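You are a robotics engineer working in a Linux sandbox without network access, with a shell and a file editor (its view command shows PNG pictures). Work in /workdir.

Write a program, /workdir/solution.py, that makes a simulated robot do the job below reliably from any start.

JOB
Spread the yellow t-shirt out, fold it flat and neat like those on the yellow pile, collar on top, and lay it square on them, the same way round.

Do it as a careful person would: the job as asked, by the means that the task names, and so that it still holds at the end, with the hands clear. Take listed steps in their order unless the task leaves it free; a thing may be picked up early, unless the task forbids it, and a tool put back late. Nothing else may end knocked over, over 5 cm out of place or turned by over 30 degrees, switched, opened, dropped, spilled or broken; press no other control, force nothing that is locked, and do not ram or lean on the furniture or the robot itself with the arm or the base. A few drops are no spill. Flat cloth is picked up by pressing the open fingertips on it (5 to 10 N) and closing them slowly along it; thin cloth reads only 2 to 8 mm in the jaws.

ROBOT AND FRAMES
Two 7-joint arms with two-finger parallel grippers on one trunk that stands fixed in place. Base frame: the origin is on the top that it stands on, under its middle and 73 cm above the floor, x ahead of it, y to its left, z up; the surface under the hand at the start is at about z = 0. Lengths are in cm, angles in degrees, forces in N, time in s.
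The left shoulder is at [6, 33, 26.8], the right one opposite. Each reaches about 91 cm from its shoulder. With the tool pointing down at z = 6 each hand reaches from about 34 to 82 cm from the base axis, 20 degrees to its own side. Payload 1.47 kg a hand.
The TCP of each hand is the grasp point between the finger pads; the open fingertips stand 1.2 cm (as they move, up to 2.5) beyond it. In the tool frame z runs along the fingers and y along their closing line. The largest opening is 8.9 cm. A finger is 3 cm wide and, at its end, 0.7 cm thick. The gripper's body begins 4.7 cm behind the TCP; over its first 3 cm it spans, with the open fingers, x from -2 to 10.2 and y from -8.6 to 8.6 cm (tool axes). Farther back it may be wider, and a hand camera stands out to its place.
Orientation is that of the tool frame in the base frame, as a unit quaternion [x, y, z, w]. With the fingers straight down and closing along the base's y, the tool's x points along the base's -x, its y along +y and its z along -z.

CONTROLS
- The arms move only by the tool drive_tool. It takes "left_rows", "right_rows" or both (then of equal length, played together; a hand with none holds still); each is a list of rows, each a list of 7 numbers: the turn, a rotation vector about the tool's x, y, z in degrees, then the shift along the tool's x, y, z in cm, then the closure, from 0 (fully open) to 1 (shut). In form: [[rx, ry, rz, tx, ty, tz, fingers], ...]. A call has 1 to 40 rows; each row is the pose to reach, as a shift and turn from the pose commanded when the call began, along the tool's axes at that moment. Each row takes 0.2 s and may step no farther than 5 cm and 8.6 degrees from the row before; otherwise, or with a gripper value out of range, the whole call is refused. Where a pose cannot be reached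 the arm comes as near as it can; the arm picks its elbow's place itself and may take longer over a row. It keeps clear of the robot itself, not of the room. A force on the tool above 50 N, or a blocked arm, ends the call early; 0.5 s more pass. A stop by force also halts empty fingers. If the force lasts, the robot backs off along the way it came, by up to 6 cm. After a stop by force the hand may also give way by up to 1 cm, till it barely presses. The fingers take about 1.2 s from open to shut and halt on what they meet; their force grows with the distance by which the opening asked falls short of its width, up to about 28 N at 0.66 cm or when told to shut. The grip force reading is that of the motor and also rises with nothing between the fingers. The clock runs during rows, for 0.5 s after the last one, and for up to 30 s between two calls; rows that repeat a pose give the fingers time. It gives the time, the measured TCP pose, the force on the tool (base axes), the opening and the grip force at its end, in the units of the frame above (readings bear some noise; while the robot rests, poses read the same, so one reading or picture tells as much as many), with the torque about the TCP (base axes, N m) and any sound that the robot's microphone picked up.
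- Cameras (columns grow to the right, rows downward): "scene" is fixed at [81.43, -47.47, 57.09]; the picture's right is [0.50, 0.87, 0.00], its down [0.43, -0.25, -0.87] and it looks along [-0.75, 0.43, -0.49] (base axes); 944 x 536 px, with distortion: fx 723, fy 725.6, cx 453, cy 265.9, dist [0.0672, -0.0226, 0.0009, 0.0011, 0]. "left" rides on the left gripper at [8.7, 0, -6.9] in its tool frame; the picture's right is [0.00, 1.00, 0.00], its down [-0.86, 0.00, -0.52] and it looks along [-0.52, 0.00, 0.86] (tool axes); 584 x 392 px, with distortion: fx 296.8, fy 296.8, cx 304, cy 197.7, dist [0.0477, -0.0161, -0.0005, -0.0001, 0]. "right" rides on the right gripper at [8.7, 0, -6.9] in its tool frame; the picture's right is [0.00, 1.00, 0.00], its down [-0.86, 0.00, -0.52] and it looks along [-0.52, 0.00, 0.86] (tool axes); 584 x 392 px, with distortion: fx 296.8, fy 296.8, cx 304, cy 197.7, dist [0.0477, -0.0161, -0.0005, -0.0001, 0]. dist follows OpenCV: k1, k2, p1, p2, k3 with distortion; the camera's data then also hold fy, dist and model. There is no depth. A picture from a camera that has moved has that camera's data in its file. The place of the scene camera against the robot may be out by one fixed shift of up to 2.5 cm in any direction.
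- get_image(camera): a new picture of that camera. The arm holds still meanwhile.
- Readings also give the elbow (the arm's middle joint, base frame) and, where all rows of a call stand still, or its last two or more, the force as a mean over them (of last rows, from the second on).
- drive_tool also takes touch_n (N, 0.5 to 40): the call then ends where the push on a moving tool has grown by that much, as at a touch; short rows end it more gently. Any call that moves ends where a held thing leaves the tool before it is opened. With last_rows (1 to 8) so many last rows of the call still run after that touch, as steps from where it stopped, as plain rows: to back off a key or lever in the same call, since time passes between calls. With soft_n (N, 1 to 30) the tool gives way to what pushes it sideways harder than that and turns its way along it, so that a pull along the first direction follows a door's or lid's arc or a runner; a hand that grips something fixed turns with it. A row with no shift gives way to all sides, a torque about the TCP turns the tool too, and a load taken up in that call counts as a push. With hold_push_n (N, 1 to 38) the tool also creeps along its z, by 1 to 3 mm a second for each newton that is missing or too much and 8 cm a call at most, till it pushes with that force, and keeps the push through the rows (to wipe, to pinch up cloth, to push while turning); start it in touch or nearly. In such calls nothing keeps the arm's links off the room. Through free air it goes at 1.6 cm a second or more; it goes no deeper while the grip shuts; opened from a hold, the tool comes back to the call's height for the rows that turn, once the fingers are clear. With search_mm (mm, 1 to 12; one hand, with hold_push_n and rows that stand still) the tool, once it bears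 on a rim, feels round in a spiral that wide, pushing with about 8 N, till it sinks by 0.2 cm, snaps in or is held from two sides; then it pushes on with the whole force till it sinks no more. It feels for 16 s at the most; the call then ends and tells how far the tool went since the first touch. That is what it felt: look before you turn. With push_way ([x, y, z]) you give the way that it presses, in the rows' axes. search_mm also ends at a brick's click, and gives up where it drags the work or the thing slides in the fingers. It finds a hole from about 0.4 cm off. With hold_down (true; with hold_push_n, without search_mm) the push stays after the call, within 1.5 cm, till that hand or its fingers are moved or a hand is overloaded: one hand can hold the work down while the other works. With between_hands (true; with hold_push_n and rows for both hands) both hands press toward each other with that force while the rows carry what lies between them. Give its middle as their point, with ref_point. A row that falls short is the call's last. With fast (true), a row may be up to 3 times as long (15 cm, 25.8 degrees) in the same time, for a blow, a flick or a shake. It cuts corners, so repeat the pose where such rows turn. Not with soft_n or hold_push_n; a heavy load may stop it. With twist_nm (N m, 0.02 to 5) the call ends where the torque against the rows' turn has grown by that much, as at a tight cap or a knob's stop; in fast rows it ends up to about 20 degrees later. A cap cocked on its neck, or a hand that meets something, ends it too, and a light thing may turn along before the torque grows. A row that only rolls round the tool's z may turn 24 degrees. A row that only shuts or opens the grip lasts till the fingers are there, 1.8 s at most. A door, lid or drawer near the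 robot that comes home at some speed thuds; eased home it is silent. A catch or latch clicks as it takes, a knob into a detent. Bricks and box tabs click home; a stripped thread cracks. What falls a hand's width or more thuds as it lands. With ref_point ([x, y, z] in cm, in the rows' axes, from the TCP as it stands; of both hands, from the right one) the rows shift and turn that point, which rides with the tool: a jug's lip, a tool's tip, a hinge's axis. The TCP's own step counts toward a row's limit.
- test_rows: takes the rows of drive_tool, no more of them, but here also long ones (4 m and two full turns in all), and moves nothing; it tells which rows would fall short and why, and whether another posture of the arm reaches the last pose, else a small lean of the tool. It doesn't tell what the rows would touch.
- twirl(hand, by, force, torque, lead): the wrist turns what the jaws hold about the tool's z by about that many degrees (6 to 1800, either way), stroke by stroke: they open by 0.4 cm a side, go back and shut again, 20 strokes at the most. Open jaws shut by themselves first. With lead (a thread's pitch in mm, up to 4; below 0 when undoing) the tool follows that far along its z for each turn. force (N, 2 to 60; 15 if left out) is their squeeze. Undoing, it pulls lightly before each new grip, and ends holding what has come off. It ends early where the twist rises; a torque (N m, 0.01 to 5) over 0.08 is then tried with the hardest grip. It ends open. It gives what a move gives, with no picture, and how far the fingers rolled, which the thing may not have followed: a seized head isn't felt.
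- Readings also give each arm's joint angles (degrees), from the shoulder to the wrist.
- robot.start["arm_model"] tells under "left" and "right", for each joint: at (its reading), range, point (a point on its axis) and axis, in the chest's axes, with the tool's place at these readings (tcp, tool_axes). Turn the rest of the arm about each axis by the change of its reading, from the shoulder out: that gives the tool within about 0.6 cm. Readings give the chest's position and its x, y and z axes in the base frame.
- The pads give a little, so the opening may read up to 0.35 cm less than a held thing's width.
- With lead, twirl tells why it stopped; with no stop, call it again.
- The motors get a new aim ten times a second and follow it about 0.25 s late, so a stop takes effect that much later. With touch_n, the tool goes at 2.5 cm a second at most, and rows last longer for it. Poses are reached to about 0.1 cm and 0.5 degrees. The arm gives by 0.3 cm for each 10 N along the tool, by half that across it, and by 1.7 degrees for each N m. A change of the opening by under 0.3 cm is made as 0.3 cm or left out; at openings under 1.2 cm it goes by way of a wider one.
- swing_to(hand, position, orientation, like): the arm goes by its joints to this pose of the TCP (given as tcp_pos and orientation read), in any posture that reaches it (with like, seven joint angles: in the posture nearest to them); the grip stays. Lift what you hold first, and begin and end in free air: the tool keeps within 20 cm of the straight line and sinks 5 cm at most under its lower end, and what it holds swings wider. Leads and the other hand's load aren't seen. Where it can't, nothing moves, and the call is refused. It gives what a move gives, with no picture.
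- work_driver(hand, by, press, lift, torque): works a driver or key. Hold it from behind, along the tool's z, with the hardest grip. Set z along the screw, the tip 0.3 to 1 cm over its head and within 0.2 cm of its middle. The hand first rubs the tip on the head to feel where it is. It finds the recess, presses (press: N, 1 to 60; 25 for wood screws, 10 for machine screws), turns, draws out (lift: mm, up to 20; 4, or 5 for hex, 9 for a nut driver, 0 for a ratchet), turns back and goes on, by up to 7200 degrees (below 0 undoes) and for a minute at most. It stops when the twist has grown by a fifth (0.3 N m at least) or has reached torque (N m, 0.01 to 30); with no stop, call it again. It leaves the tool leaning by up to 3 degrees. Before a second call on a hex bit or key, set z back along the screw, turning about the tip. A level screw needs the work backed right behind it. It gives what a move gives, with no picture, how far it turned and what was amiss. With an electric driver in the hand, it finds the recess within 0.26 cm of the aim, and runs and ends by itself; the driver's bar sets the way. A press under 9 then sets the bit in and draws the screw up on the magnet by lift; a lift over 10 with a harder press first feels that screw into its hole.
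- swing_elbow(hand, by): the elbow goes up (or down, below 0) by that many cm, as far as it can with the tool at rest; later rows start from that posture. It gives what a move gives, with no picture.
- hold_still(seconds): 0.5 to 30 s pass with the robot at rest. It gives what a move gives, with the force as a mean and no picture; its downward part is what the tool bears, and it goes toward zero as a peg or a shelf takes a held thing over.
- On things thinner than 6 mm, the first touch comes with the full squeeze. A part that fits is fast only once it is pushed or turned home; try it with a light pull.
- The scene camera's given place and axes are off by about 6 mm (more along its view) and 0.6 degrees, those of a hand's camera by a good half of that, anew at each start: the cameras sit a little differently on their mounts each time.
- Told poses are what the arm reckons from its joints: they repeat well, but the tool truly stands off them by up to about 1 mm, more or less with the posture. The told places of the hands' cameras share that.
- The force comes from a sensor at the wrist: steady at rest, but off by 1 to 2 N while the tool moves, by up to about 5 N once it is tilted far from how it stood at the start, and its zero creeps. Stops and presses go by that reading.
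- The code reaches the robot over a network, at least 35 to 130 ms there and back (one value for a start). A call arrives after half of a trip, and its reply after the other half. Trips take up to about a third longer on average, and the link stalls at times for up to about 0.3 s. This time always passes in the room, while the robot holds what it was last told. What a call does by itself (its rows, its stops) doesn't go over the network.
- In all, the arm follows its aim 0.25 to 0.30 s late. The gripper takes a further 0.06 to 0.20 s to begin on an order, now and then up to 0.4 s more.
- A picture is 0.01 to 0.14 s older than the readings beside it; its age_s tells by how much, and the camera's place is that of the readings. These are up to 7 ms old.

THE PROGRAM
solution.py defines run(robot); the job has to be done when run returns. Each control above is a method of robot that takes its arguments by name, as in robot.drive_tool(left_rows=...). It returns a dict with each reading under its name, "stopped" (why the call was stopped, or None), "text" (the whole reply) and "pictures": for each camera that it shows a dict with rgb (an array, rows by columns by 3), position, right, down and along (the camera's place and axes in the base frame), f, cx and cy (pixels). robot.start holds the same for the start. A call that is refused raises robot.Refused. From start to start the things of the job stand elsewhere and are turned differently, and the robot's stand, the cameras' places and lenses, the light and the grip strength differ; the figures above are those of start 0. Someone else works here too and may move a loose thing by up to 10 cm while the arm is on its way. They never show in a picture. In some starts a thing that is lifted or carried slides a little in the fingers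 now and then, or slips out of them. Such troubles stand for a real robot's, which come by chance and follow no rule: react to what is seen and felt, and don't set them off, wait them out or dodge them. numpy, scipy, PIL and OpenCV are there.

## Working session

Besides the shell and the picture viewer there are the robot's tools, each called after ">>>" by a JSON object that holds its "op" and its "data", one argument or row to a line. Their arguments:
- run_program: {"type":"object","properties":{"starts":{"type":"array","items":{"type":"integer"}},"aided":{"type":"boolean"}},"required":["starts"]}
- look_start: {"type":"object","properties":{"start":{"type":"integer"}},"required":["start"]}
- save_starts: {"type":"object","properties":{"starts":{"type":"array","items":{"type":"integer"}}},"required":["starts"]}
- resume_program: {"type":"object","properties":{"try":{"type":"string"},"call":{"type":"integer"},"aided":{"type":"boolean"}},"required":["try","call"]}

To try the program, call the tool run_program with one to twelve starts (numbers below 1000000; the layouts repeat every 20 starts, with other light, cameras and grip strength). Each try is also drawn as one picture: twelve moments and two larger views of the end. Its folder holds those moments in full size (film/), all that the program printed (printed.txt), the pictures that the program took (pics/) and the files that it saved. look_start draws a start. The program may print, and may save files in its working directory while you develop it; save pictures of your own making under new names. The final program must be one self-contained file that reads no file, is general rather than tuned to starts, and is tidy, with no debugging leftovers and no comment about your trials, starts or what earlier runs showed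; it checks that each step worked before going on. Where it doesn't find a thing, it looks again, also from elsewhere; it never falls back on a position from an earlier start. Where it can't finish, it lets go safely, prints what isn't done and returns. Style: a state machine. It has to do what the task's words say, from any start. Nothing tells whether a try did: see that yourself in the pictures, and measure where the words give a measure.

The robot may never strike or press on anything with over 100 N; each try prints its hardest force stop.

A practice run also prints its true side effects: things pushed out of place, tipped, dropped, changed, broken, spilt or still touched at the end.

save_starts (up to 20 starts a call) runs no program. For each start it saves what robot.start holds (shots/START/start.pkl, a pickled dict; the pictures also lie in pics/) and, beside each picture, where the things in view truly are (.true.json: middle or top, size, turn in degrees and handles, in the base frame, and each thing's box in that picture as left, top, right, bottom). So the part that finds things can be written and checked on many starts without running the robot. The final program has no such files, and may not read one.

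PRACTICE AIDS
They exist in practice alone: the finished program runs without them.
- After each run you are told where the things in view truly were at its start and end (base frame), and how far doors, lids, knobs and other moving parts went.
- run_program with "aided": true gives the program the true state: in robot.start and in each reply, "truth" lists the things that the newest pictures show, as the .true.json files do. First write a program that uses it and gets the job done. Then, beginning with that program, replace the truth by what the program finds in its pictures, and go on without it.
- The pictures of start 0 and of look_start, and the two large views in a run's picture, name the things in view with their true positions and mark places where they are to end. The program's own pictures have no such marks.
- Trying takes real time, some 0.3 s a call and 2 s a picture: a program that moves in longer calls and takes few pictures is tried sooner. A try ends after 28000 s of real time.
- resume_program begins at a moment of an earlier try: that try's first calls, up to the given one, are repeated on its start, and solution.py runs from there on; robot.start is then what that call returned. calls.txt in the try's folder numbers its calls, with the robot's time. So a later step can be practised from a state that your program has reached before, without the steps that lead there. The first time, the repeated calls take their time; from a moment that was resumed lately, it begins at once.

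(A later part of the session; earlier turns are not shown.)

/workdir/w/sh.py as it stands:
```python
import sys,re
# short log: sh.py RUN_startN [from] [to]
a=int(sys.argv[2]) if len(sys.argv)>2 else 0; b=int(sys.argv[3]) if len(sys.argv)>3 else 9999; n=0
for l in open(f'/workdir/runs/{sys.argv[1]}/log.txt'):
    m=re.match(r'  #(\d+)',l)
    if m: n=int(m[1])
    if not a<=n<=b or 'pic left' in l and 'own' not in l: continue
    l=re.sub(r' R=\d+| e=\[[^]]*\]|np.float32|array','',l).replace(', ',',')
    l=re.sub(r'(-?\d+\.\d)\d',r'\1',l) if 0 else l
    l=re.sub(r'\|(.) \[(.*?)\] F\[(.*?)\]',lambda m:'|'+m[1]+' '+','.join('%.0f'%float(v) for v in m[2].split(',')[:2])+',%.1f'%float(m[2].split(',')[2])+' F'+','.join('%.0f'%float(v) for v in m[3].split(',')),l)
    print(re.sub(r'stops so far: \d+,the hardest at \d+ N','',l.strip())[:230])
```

View /workdir/w/m.png

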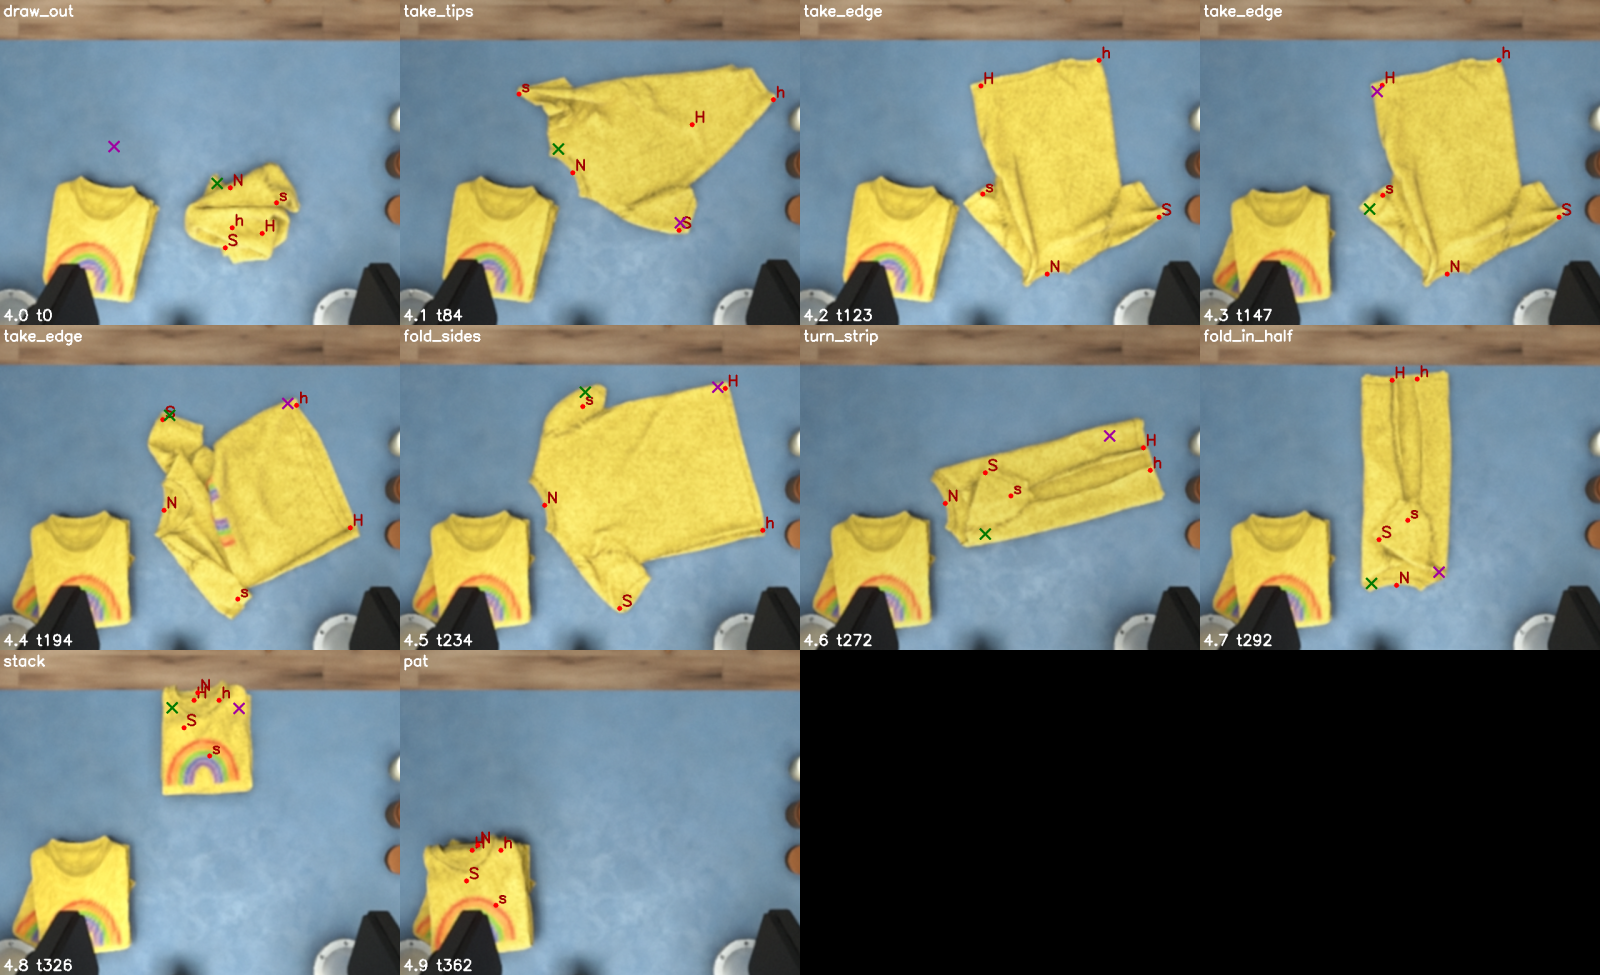

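```bash
cd /workdir && for s in 1 8 17 0 7; do n=$(grep -A1 -m1 ">> inspect_packet" runs/023_start$s/log.txt | grep -o "#[0-9]*" | tr -d '#'); echo "--$s"; python3 w/sh.py 023_start$s $((n-6)) $((n-1)) | grep "^#" | sed -E 's/ q=\[[^]]*\]//g'; done; cd w; BOX=14,72,-28,14 W=300 python3 sq.py 023 6 1:7,8,9 8:3,4,5,6 17:8,9,10,11 11:4,5,6,7 15:3,4,11
```

```text
--1
#164 drive2 t=412.9 |l 22,4,2.5 F-0,-0,9 w4.37 |r 20,-10,2.6 F-1,-4,8 w4.27
#165 drive1 t=415.5 |l 22,3,2.8 F2,-1,14 w0.48 |r 20,-10,2.9 F1,0,8 w0.36
#166 drive21 t=420.3 |l 58,-0,3.5 F-1,-2,5 w0.43 |r 56,-15,3.7 F-0,1,4 w0.36
#167 drive1 t=421.6 |l 57,-0,3.5 F-0,0,1 w2.93 |r 56,-15,3.9 F-1,-1,0 w2.95
#168 drive9 t=424.0 |l 62,-1,6.3 F-0,-0,0 w2.95 |r 60,-16,6.4 F-0,-0,0 w2.95
#169 drive2 t=425.7 |l 61,-1,15.5 F0,-0,0 w2.95 |r 59,-15,15.4 F-0,-0,0 w2.95
--8
#102 drive3 t=245.9 |l 27,-1,2.8 F-1,1,9 w4.25 |r 24,-14,2.6 F-2,-3,10 w4.36
#103 drive1 t=247.7 |l 28,-1,2.9 F2,-0,10 w0.59 |r 24,-14,2.8 F2,0,10 w0.4
#104 drive21 t=252.6 |l 61,-7,4.0 F-1,0,4 w0.49 |r 59,-21,3.7 F1,-0,3 w0.36
#105 drive1 t=253.9 |l 61,-7,4.0 F0,0,0 w3.01 |r 59,-21,3.9 F0,0,0 w3.04
#106 drive9 t=256.3 |l 66,-8,6.4 F0,-0,0 w3.01 |r 63,-22,6.3 F0,0,-0 w3.04
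#107 drive2 t=257.5 |l 65,-8,15.5 F0,0,0 w3.01 |r 62,-22,15.5 F0,0,0 w3.04
--17
#188 drive3 t=485.1 |l 24,4,2.7 F-1,1,10 w4.29 |r 20,-9,2.6 F-2,-0,8 w4.29
#189 drive1 t=487.8 |l 24,4,2.9 F2,-1,9 w0.63 |r 21,-9,2.8 F0,0,10 w0.48
#190 drive21 t=492.6 |l 59,-3,3.8 F-1,-2,5 w0.63 |r 56,-17,3.8 F-0,1,3 w0.44
#191 drive1 t=494.0 |l 59,-2,3.8 F1,-1,1 w3.03 |r 56,-17,4.0 F-1,-1,0 w3.03
#192 drive9 t=496.6 |l 63,-4,6.5 F1,-0,1 w3.03 |r 61,-18,6.4 F-1,0,1 w3.03
#193 drive2 t=497.6 |l 63,-3,15.3 F1,-1,0 w3.03 |r 60,-18,15.4 F-1,-0,0 w3.03
--0
#163 drive3 t=407.0 |l 23,4,2.7 F-2,1,8 w4.23 |r 20,-9,2.6 F-2,-2,10 w4.29
#164 drive1 t=412.5 |l 23,4,2.8 F1,0,9 w0.35 |r 20,-9,2.8 F3,0,9 w0.43
#165 drive21 t=417.3 |l 59,-1,3.6 F-0,-2,1 w0.32 |r 58,-15,3.5 F1,1,3 w0.41
#166 drive1 t=418.6 |l 59,-0,3.9 F1,-0,0 w3.04 |r 58,-15,3.8 F0,0,0 w2.96
#167 drive9 t=421.0 |l 64,-1,6.3 F-0,-0,-0 w3.04 |r 62,-15,6.3 F-0,0,-1 w2.99
#168 drive2 t=422.1 |l 63,-1,15.5 F0,-0,-0 w3.04 |r 61,-15,15.5 F0,0,-0 w2.99
--7
#149 drive3 t=392.3 |l 21,5,2.6 F-0,3,8 w4.32 |r 21,-9,2.7 F-2,-2,8 w4.32
#150 drive1 t=397.9 |l 21,5,2.8 F-1,0,8 w0.44 |r 21,-9,2.9 F2,-0,10 w0.44
#151 drive21 t=402.7 |l 59,-0,3.8 F-0,-1,0 w0.32 |r 57,-15,3.4 F-0,-0,3 w0.4
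#152 drive1 t=404.1 |l 59,-0,4.0 F0,-0,-1 w3.0 |r 57,-15,3.6 F-0,-0,0 w3.0
#153 drive9 t=406.5 |l 63,-1,6.4 F-0,-1,-0 w3.0 |r 61,-15,6.3 F-0,0,-1 w3.0
#154 drive2 t=407.6 |l 62,-1,15.5 F-0,-0,-0 w3.0 |r 60,-15,15.6 F-0,0,0 w3.0
```

View /workdir/w/m.png

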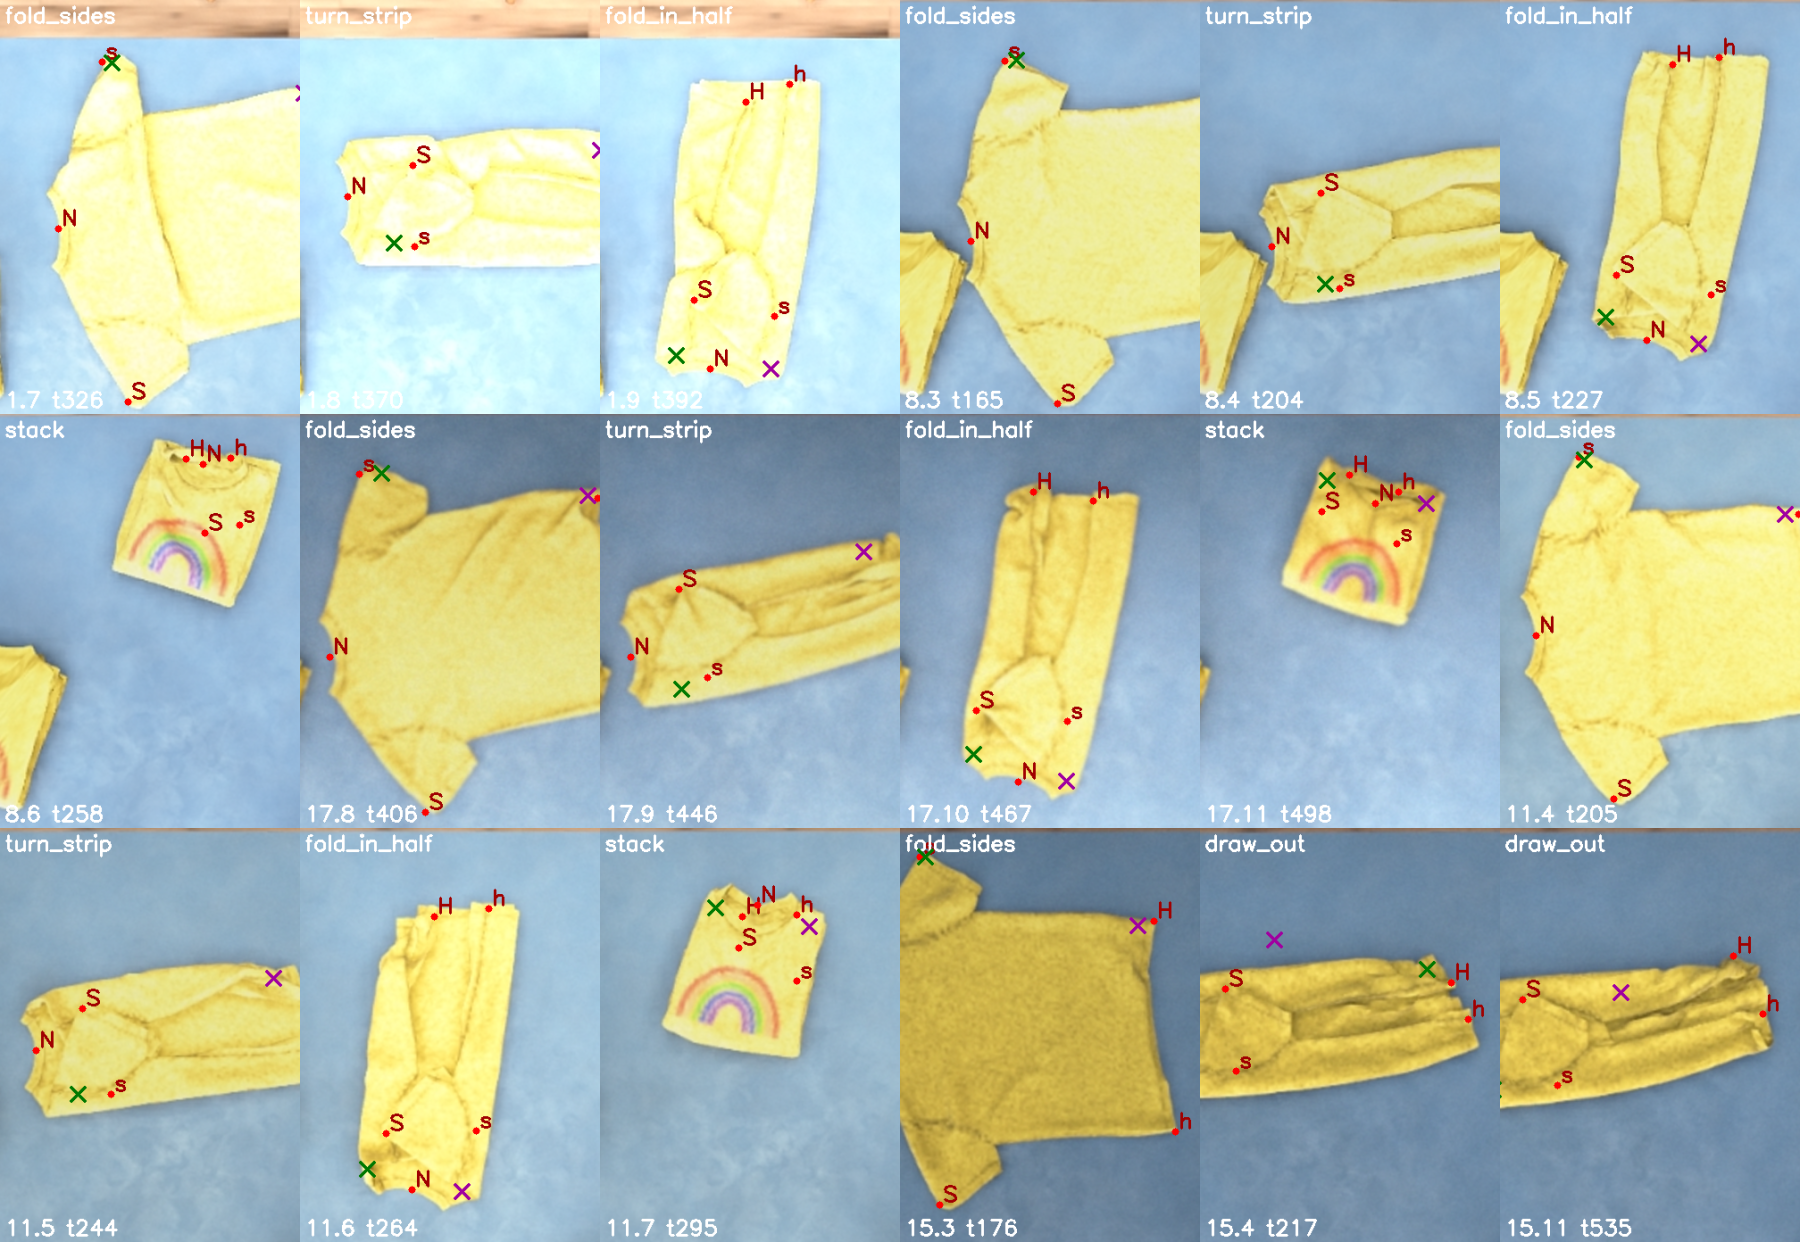

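```bash
cd /workdir/w; BOX=14,72,-44,20 W=360 python3 sq.py 023 5 3:3,4,5 11:3,4 15:9,10 8:3,13 12:12 0:5,6 7:5,6 9:3,4 14:5,6 17:7,8
```

```text
(no output)
```

View /workdir/w/m.png

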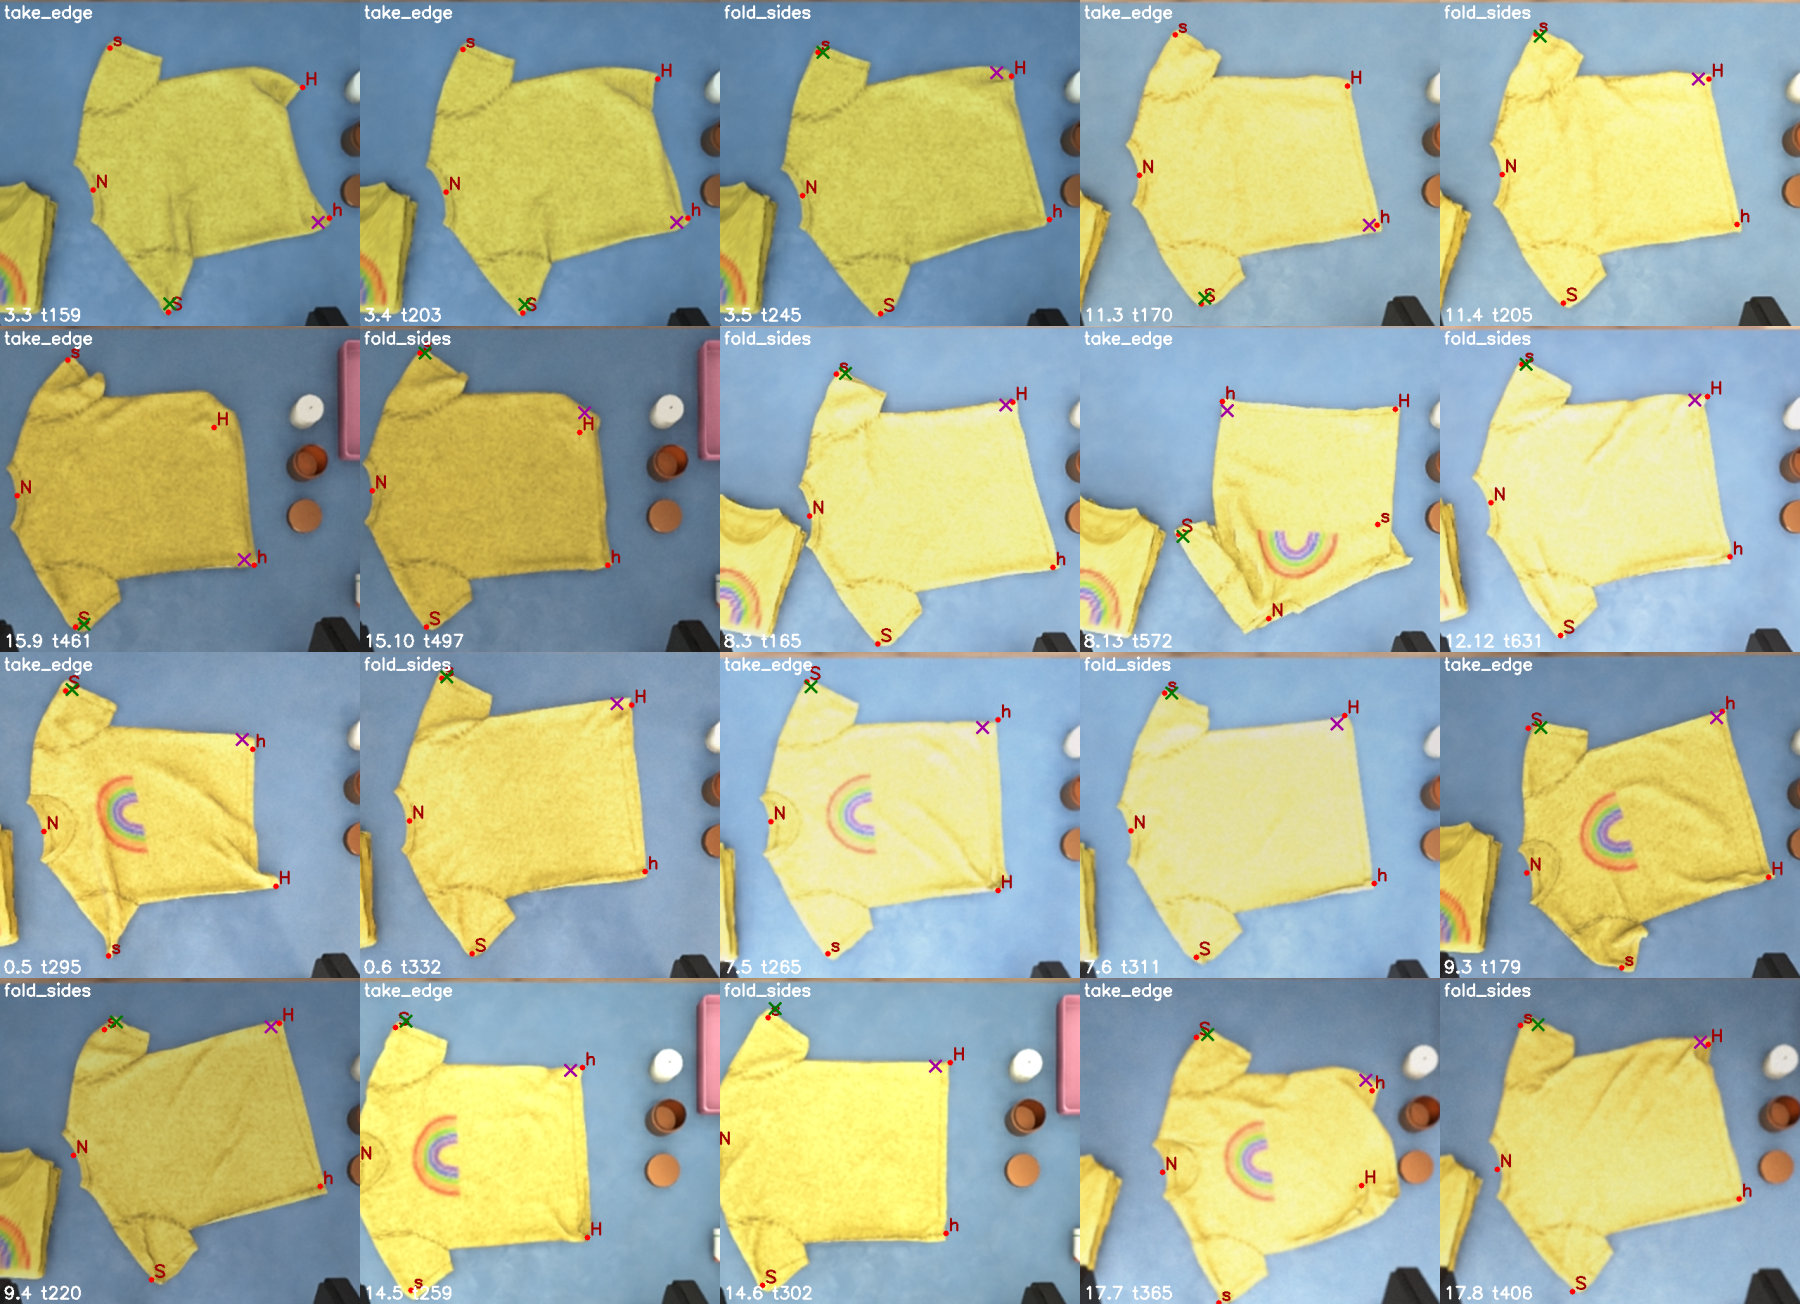

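```bash
cd /workdir; ls; ls w src runs | head -120; wc -l src/*; nproc; free -g
```

```text
__pycache__
pics
runs
shots
solution.py
src
src_old1
src_v1
src_v2
src_v3
start0
w
runs:
002_start0
003_start0
004_start0
004_start1
004_start5
005_start0
005_start11
005_start12
005_start2
005_start3
005_start5
005_start6
005_start7
006_start0
006_start11
006_start12
006_start2
006_start3
006_start5
006_start6
006_start7
007_start0
007_start14
007_start4
008_start0
008_start1
008_start10
008_start14
008_start15
008_start2
008_start3
008_start4
008_start5
008_start8
009_start0
009_start1
009_start11
009_start14
009_start2
009_start3
009_start4
009_start5
010_start2
011_start11
012_start2
013_start2
014_start14
014_start15
014_start2
014_start4
015_start2
016_start2
017_start2
018_start2
019_start2
020_start2
021_start0
021_start1
021_start10
021_start13
021_start14
021_start15
021_start2
021_start3
021_start4
021_start5
021_start6
021_start8
022_start0
022_start14
022_start4
022_start8
023_start0
023_start1
023_start11
023_start12
023_start14
023_start15
023_start17
023_start3
023_start4
023_start7
023_start8
023_start9

src:
a_head.py
b_see.py
c_shape.py
d_move.py
e_table.py
f_cloth.py
g_job.py

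w:
L.py
cal.py
cal2.py
cal3.py
cam.py
chk.py
dbg.py
dg.py
dry.py
ds.py
ds_021_a.pkl
ds_023_a.pkl
e1.py
e10.py
e2.py
e3.py
e4.py
e5.py
e6.py
e7.py
e8.py
e9.py
ids.txt
k1.py
   41 src/a_head.py
  150 src/b_see.py
  139 src/c_shape.py
  200 src/d_move.py
   90 src/e_table.py
  195 src/f_cloth.py
  477 src/g_job.py
 1292 total
2
               total        used        free      shared  buff/cache   available
Mem:               3           0           3           0           0           3
Swap:              0           0           0
```

```bash
cd /workdir; cat src/a_head.py src/b_see.py src/c_shape.py
```

```text
import cv2
import numpy as np
from scipy import ndimage, optimize
from scipy.spatial.transform import Rotation

HANDS = ("left", "right")
OTHER = {"left": "right", "right": "left"}
SIDE = {"left": 1.0, "right": -1.0}
FULL_WIDTH = 8.87


class Trouble(Exception):
    """A step did not work out; the state machine recovers from it."""


def unit(v):
    v = np.asarray(v, float)
    return v / max(np.linalg.norm(v), 1e-9)


def heading(v):
    return float(np.degrees(np.arctan2(v[1], v[0])))


def direction(degrees):
    return np.array([np.cos(np.radians(degrees)), np.sin(np.radians(degrees))])


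def left_of(v):
    return np.array([-v[1], v[0]])


def near_angle(angle, reference, period=360.0):
    return reference + (angle - reference + period / 2) % period - period / 2


def tip_depth(width):
    """How far the fingertips stand beyond the TCP at an opening."""
    return float(np.sqrt(5.5 ** 2 - (width / 2 - 0.89) ** 2) - 3.0)


# ---------------------------------------------------------------- seeing

PX = 4.0
MAP_X, MAP_Y = (-4.0, 84.0), (-70.0, 60.0)
GRID = np.stack(np.meshgrid(np.arange(MAP_X[1], MAP_X[0], -1 / PX),
                            np.arange(MAP_Y[1], MAP_Y[0], -1 / PX), indexing="ij"), -1)


def to_map(xy):
    xy = np.asarray(xy, float)
    return np.stack([(MAP_Y[1] - xy[..., 1]) * PX, (MAP_X[1] - xy[..., 0]) * PX], -1)


def from_map(uv):
    uv = np.asarray(uv, float)
    return np.stack([MAP_X[1] - uv[..., 1] / PX, MAP_Y[1] - uv[..., 0] / PX], -1)


def sample(field, xy):
    uv = to_map(xy)
    values = ndimage.map_coordinates(field, uv.reshape(-1, 2).T[::-1], order=1, mode="nearest")
    return values.reshape(uv.shape[:-1])


def disc(radius_px):
    size = 2 * int(round(radius_px)) + 1
    return cv2.getStructuringElement(cv2.MORPH_ELLIPSE, (size, size))


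def grow(mask, cm):
    operation = cv2.dilate if cm > 0 else cv2.erode
    return operation(mask.astype(np.uint8), disc(abs(cm) * PX)) > 0


def paint(polygon):
    mask = np.zeros(GRID.shape[:2], np.uint8)
    cv2.fillPoly(mask, [np.round(to_map(polygon) * 16).astype(np.int32)], 1, shift=4)
    return mask > 0


def area(mask):
    return float(np.count_nonzero(mask)) / PX ** 2


def blobs(mask, least=0.0):
    """The connected parts of a mask with at least that area, largest first."""
    labels, count = ndimage.label(mask)
    sizes = np.bincount(labels.ravel(), minlength=count + 1)[1:] / PX ** 2
    return [labels == i + 1 for i in np.argsort(-sizes) if sizes[i] >= least]


def outline(mask):
    contours, _ = cv2.findContours(mask.astype(np.uint8), cv2.RETR_EXTERNAL, cv2.CHAIN_APPROX_NONE)
    return from_map(max(contours, key=cv2.contourArea)[:, 0])


def depth_inside(mask):
    """Signed distance from the mask's edge in cm, positive inside."""
    inside = cv2.distanceTransform(mask.astype(np.uint8), cv2.DIST_L2, 5)
    outside = cv2.distanceTransform((~mask).astype(np.uint8), cv2.DIST_L2, 5)
    return np.where(mask, inside - 0.5, 0.5 - outside) / PX


class View:
    """A hand camera's picture, sorted into cloth, table and the rest."""

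    def __init__(self, picture, finger_width=FULL_WIDTH):
        self.rgb = np.ascontiguousarray(picture["rgb"])
        self.place = np.array(picture["position"], float)
        self.axes = np.array([picture["right"], picture["down"], picture["along"]], float)
        self.focal = np.array([picture["f"], picture.get("fy", picture["f"])], float)
        self.centre = np.array([picture["cx"], picture["cy"]], float)
        self.lens = np.array(picture.get("dist", np.zeros(5)), float)
        self.clear = ~self._fingers(finger_width)
        self._sort_colours()

    def _pixels(self, in_camera):
        flat = in_camera[..., :2] / np.maximum(in_camera[..., 2:], 1e-3)
        x, y = flat[..., 0], flat[..., 1]
        r2 = np.minimum(x * x + y * y, 2.5)
        k1, k2, p1, p2, k3 = self.lens
        gain = 1 + r2 * (k1 + r2 * (k2 + r2 * k3))
        bent = np.stack([x * gain + 2 * p1 * x * y + p2 * (r2 + 2 * x * x),
                         y * gain + 2 * p2 * x * y + p1 * (r2 + 2 * y * y)], -1)
        return bent * self.focal + self.centre

    def project(self, points):
        return self._pixels((np.asarray(points, float) - self.place) @ self.axes.T)

    def _fingers(self, width):
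        mask = np.zeros(self.rgb.shape[:2], np.uint8)
        axes = np.array([[0, 1, 0], [-0.857, 0, -0.516], [-0.516, 0, 0.857]])
        tip = tip_depth(width)
        for side in (-1, 1):
            for reach, z_range in ((1.0, (tip, -2.0)), (1.8, (-2.0, -5.0)), (4.0, (-4.0, -6.0))):
                box = np.array([[x, side * (width / 2 + y), z] for x in (-1.6, 1.6)
                                for y in (-0.1, reach) for z in z_range])
                corners = self._pixels((box - [8.7, 0, -6.9]) @ axes.T)
                cv2.fillConvexPoly(mask, cv2.convexHull(corners.astype(np.int32)), 1)
        return cv2.dilate(mask, disc(5)) > 0

    def _sort_colours(self):
        smooth = cv2.GaussianBlur(self.rgb, (0, 0), 0.8).astype(np.float32)
        r, g, b = smooth[..., 0], smooth[..., 1], smooth[..., 2]
        warm = (r - b) / (smooth.max(-1) + 12)
        green_share = (g - r) / np.maximum(b - r, 1)
        self.yellow = ((g - b > 0.64 * (r - b)) & (g < 1.12 * r + 4) & self.clear
                       & (warm > np.interp(g, [205, 240], [0.3, 0.06])))
        self.table = (warm < -0.035) & (green_share > 0.3) & (green_share < 1.5) & self.clear
        red = (r - g > 16) & (r - g > 0.52 * (r - b)) & (r - b > 30)
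        violet = (b - g > 12) & (green_share < 0.25)
        self.rainbow = (red | violet) & self.clear
        self.glare = cv2.GaussianBlur((smooth.min(-1) > 215).astype(np.float32), (0, 0), 8)
        tint = np.clip(-400 * warm, 0, 255).astype(np.uint8)
        self.pale = (tint < 0.55 * cv2.medianBlur(tint, 81)) & self.clear
        white = (smooth.min(-1) > 236) & ~self.yellow & ~self.table & self.clear
        if white.any():
            blueness = np.clip(100 + 4 * (b - r), 0, 255).astype(np.uint8)
            sure_table = cv2.morphologyEx(self.table.astype(np.uint8), cv2.MORPH_OPEN, disc(4)) > 0
            seeds = np.where(self.yellow, 1, np.where(sure_table, 2, 0)).astype(np.int32)
            seeds = cv2.watershed(np.dstack([blueness] * 3), seeds)
            self.yellow |= white & (seeds == 1)
            self.table |= white & (seeds == 2)

    def onto(self, image, z):
        """The image as a map of the level plane at height z."""
        uv = self.project(np.dstack([GRID, np.full(GRID.shape[:2], z)])).astype(np.float32)
        if image.dtype == bool:
            return cv2.remap(image.astype(np.uint8) * 255, uv[..., 0], uv[..., 1], cv2.INTER_LINEAR) > 127
        return cv2.remap(image, uv[..., 0], uv[..., 1], cv2.INTER_LINEAR)


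class Map:
    """Several views of a level plane, each part from the view that shows it best."""

    def __init__(self, views, z):
        costs = [np.linalg.norm(GRID - view.place[:2], axis=-1) / (view.place[2] - z)
                 + 1.5 * view.onto(view.glare, z) + 99 * ~view.onto(view.clear, z) for view in views]
        best = np.argmin(costs, axis=0)
        self.seen, self.bare, self.pale, self.yellow, self.rainbow = (
            np.choose(best, [view.onto(getattr(view, name), z) for view in views])
            for name in ("clear", "table", "pale", "yellow", "rainbow"))
        self.solid = grow(grow(self.seen & ~self.bare, -0.25), 0.25)

    def print_on(self, mask):
        """The places where the rainbow shows on a piece of cloth, or None."""
        rainbow = self.rainbow & grow(mask, -1.0)
        return GRID[rainbow] if area(rainbow) > 3.0 else None


# ---------------------------------------------------------------- shapes

class Frame:
    """A place and a heading on the table; a runs toward the collar, b to its left."""

    def __init__(self, origin, angle):
        self.origin = np.array(origin, float)
        self.angle = near_angle(float(angle), 0.0)
        self.axes = np.array([direction(angle), direction(angle + 90)])

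    def at(self, ab):
        return self.origin + np.asarray(ab, float) @ self.axes

    def local(self, xy):
        return (np.asarray(xy, float) - self.origin) @ self.axes.T


def mirrored(half):
    half = np.array(half, float)
    return np.vstack([half, (half * [1, -1])[-2:0:-1]])


def rim_points(polygon, spacing=1.0):
    """Points along a counter-clockwise polygon, and their outward normals."""
    points, normals = [], []
    for a, b in zip(polygon, np.roll(polygon, -1, 0)):
        count = max(1, int(round(np.linalg.norm(b - a) / spacing)))
        points += [a + (b - a) * (k + 0.5) / count for k in range(count)]
        normals += [-left_of(unit(b - a))] * count
    return np.array(points), np.array(normals)


def cover_points(polygon, spacing=3.0):
    """Points on the rim of a polygon and all over it."""
    polygon = np.array(polygon, np.float32)
    low, high = polygon.min(0), polygon.max(0)
    inner = [(a, b) for a in np.arange(low[0], high[0], 1.5 * spacing) for b in np.arange(low[1], high[1], 1.5 * spacing)
             if cv2.pointPolygonTest(polygon, (float(a), float(b)), False) > 0]
    return np.vstack([polygon, rim_points(polygon, spacing)[0], *inner])


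HALF_LENGTH, HALF_WIDTH = 22.0, 16.15
SLEEVE, HEM = np.array([10.5, 25.1]), np.array([-HALF_LENGTH, HALF_WIDTH])
SHIRT = mirrored([[20.4, 0], [20.8, 2.6], [22, 4.85], [20.7, 6.3], [18.1, 13.4], [14.8, 19.5], SLEEVE,
                  [2.8, 19.5], [4.6, HALF_WIDTH], HEM, [-HALF_LENGTH, 0]])
FOLD_LINE = 8.8
STRIP = mirrored([[20.4, 0], [20.8, 2.6], [22, 4.85], [20.7, 6.3], [19.7, 9.2], [-HALF_LENGTH, 9.2], [-HALF_LENGTH, 0]])
PACKET = mirrored([[9.6, 0], [10, 2.6], [11.1, 4.85], [9.8, 6.3], [8.7, 9.1], [-10.4, 8.4], [-10.4, 0]])
PILE_TOP = 4.0
SHIRT_AREA = cv2.contourArea(SHIRT.astype(np.float32))


class Fit(Frame):
    """The pose in which a polygon's rim follows the most of a silhouette's edge."""

    def __init__(self, mask, polygon, angles=range(0, 360, 6)):
        self.mask, self.polygon = mask, polygon
        self.depth = depth_inside(mask)
        self.points, self.normals = rim_points(polygon)
        guesses = sorted((self._slide(angle) for angle in angles), reverse=True)[:10]
        super().__init__(*max((self._refine(*guess[1:]) for guess in guesses), key=self._score))
        self.share = float(self._follows(self).mean())

    def _slide(self, angle):
        step, half = int(PX), 38
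        axes = Frame((0, 0), angle).axes
        kernel = np.zeros((2 * half + 1, 2 * half + 1), np.float32)
        cv2.fillPoly(kernel, [np.round(half - (self.polygon @ axes)[:, ::-1]).astype(np.int32)], 0.04)
        for sign in (1, -1):
            cells = np.round(half - (self.points - 1.5 * sign * self.normals) @ axes).astype(int)
            np.add.at(kernel, (cells[:, 0], cells[:, 1]), sign)
        coarse = np.clip(0.5 + self.depth[::step, ::step] / 2, 0, 1).astype(np.float32)
        score = cv2.filter2D(coarse, -1, kernel, borderType=cv2.BORDER_CONSTANT)
        row, column = np.unravel_index(np.argmax(score), score.shape)
        return float(score[row, column]), *GRID[row * step, column * step], angle

    def _refine(self, x, y, angle):
        p = np.array([x, y, angle], float)
        for scale in (1.5, 0.6):
            p = optimize.least_squares(lambda q: sample(self.depth, Frame(q[:2], q[2]).at(self.points)), p,
                                       loss="arctan", f_scale=scale, x_scale=[1, 1, 3], max_nfev=15).x
        return p[:2], p[2]

    def _follows(self, frame):
        inner = sample(self.depth, frame.at(self.points - 1.2 * self.normals))
        outer = sample(self.depth, frame.at(self.points + 1.2 * self.normals))
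        return (inner > 0) & (outer < 0) & (inner - outer > 1.4)

    def _score(self, placing):
        frame = Frame(*placing)
        return self._follows(frame).sum() - 0.2 * area(self.mask & ~grow(paint(frame.at(self.polygon)), 1.0))

    def corner(self, ab, angle):
        """The point of the silhouette round a corner of the polygon that stands out farthest along a local heading."""
        rim = outline(self.mask)
        apart = np.linalg.norm(rim - self.at(ab), axis=1)
        return rim[np.argmax(rim @ direction(self.angle + angle) - 0.15 * apart - 3 * np.maximum(apart - 8, 0))]

    def edge(self, inside, angle):
        """Where the silhouette ends on the way from a place along a heading."""
        way = np.asarray(inside) + np.arange(0, 30, 0.1)[:, None] * direction(angle)
        on_cloth = np.nonzero(sample(self.depth, way) > 0)[0]
        if not len(on_cloth):
            raise Trouble("the cloth's edge is not where it should be")
        return way[on_cloth[np.argmax(np.diff(on_cloth, append=999) > 10)]]

    def centre_between_sides(self, stations):
        """Lays the frame's axis midway between the side edges at these stations; returns the widths there."""
        sides = np.array([[self.edge(self.at([a, 0]), self.angle + turn) for turn in (90, -90)] for a in stations])
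        slope, offset = np.polyfit(*self.local(sides.mean(1)).T, 1)
        Frame.__init__(self, self.at([0, offset]), self.angle + np.degrees(np.arctan(slope)))
        return np.linalg.norm(sides[:, 0] - sides[:, 1], axis=1)

    def excess(self, margin):
        """The area of the silhouette that lies farther than a margin outside the polygon."""
        return area(self.mask & ~grow(paint(self.at(self.polygon)), margin))

    def lack(self, margin):
        """The area farther than a margin inside the polygon that the silhouette leaves bare."""
        return area(~self.mask & grow(paint(self.at(self.polygon)), -margin))


def tips_of(mask):
    """The pointed places on a silhouette's edge as (place, bluntness), the sharpest first; a straight edge has 0.5."""
    edge = outline(mask)
    kernel = disc(3 * PX).astype(np.float32)
    bluntness = sample(cv2.filter2D(mask.astype(np.float32), -1, kernel / kernel.sum()), edge)
    tips = []
    for k in np.argsort(bluntness):
        if bluntness[k] < 0.48 and all(np.linalg.norm(edge[k] - place) > 5.0 for place, _ in tips):
            tips.append((edge[k], float(bluntness[k])))
    return tips


def pointing(mask, tip):
    """The heading in which a tip of a silhouette points."""
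    return heading(tip - GRID[mask & (np.linalg.norm(GRID - tip, axis=-1) < 4.5)].mean(0))
```

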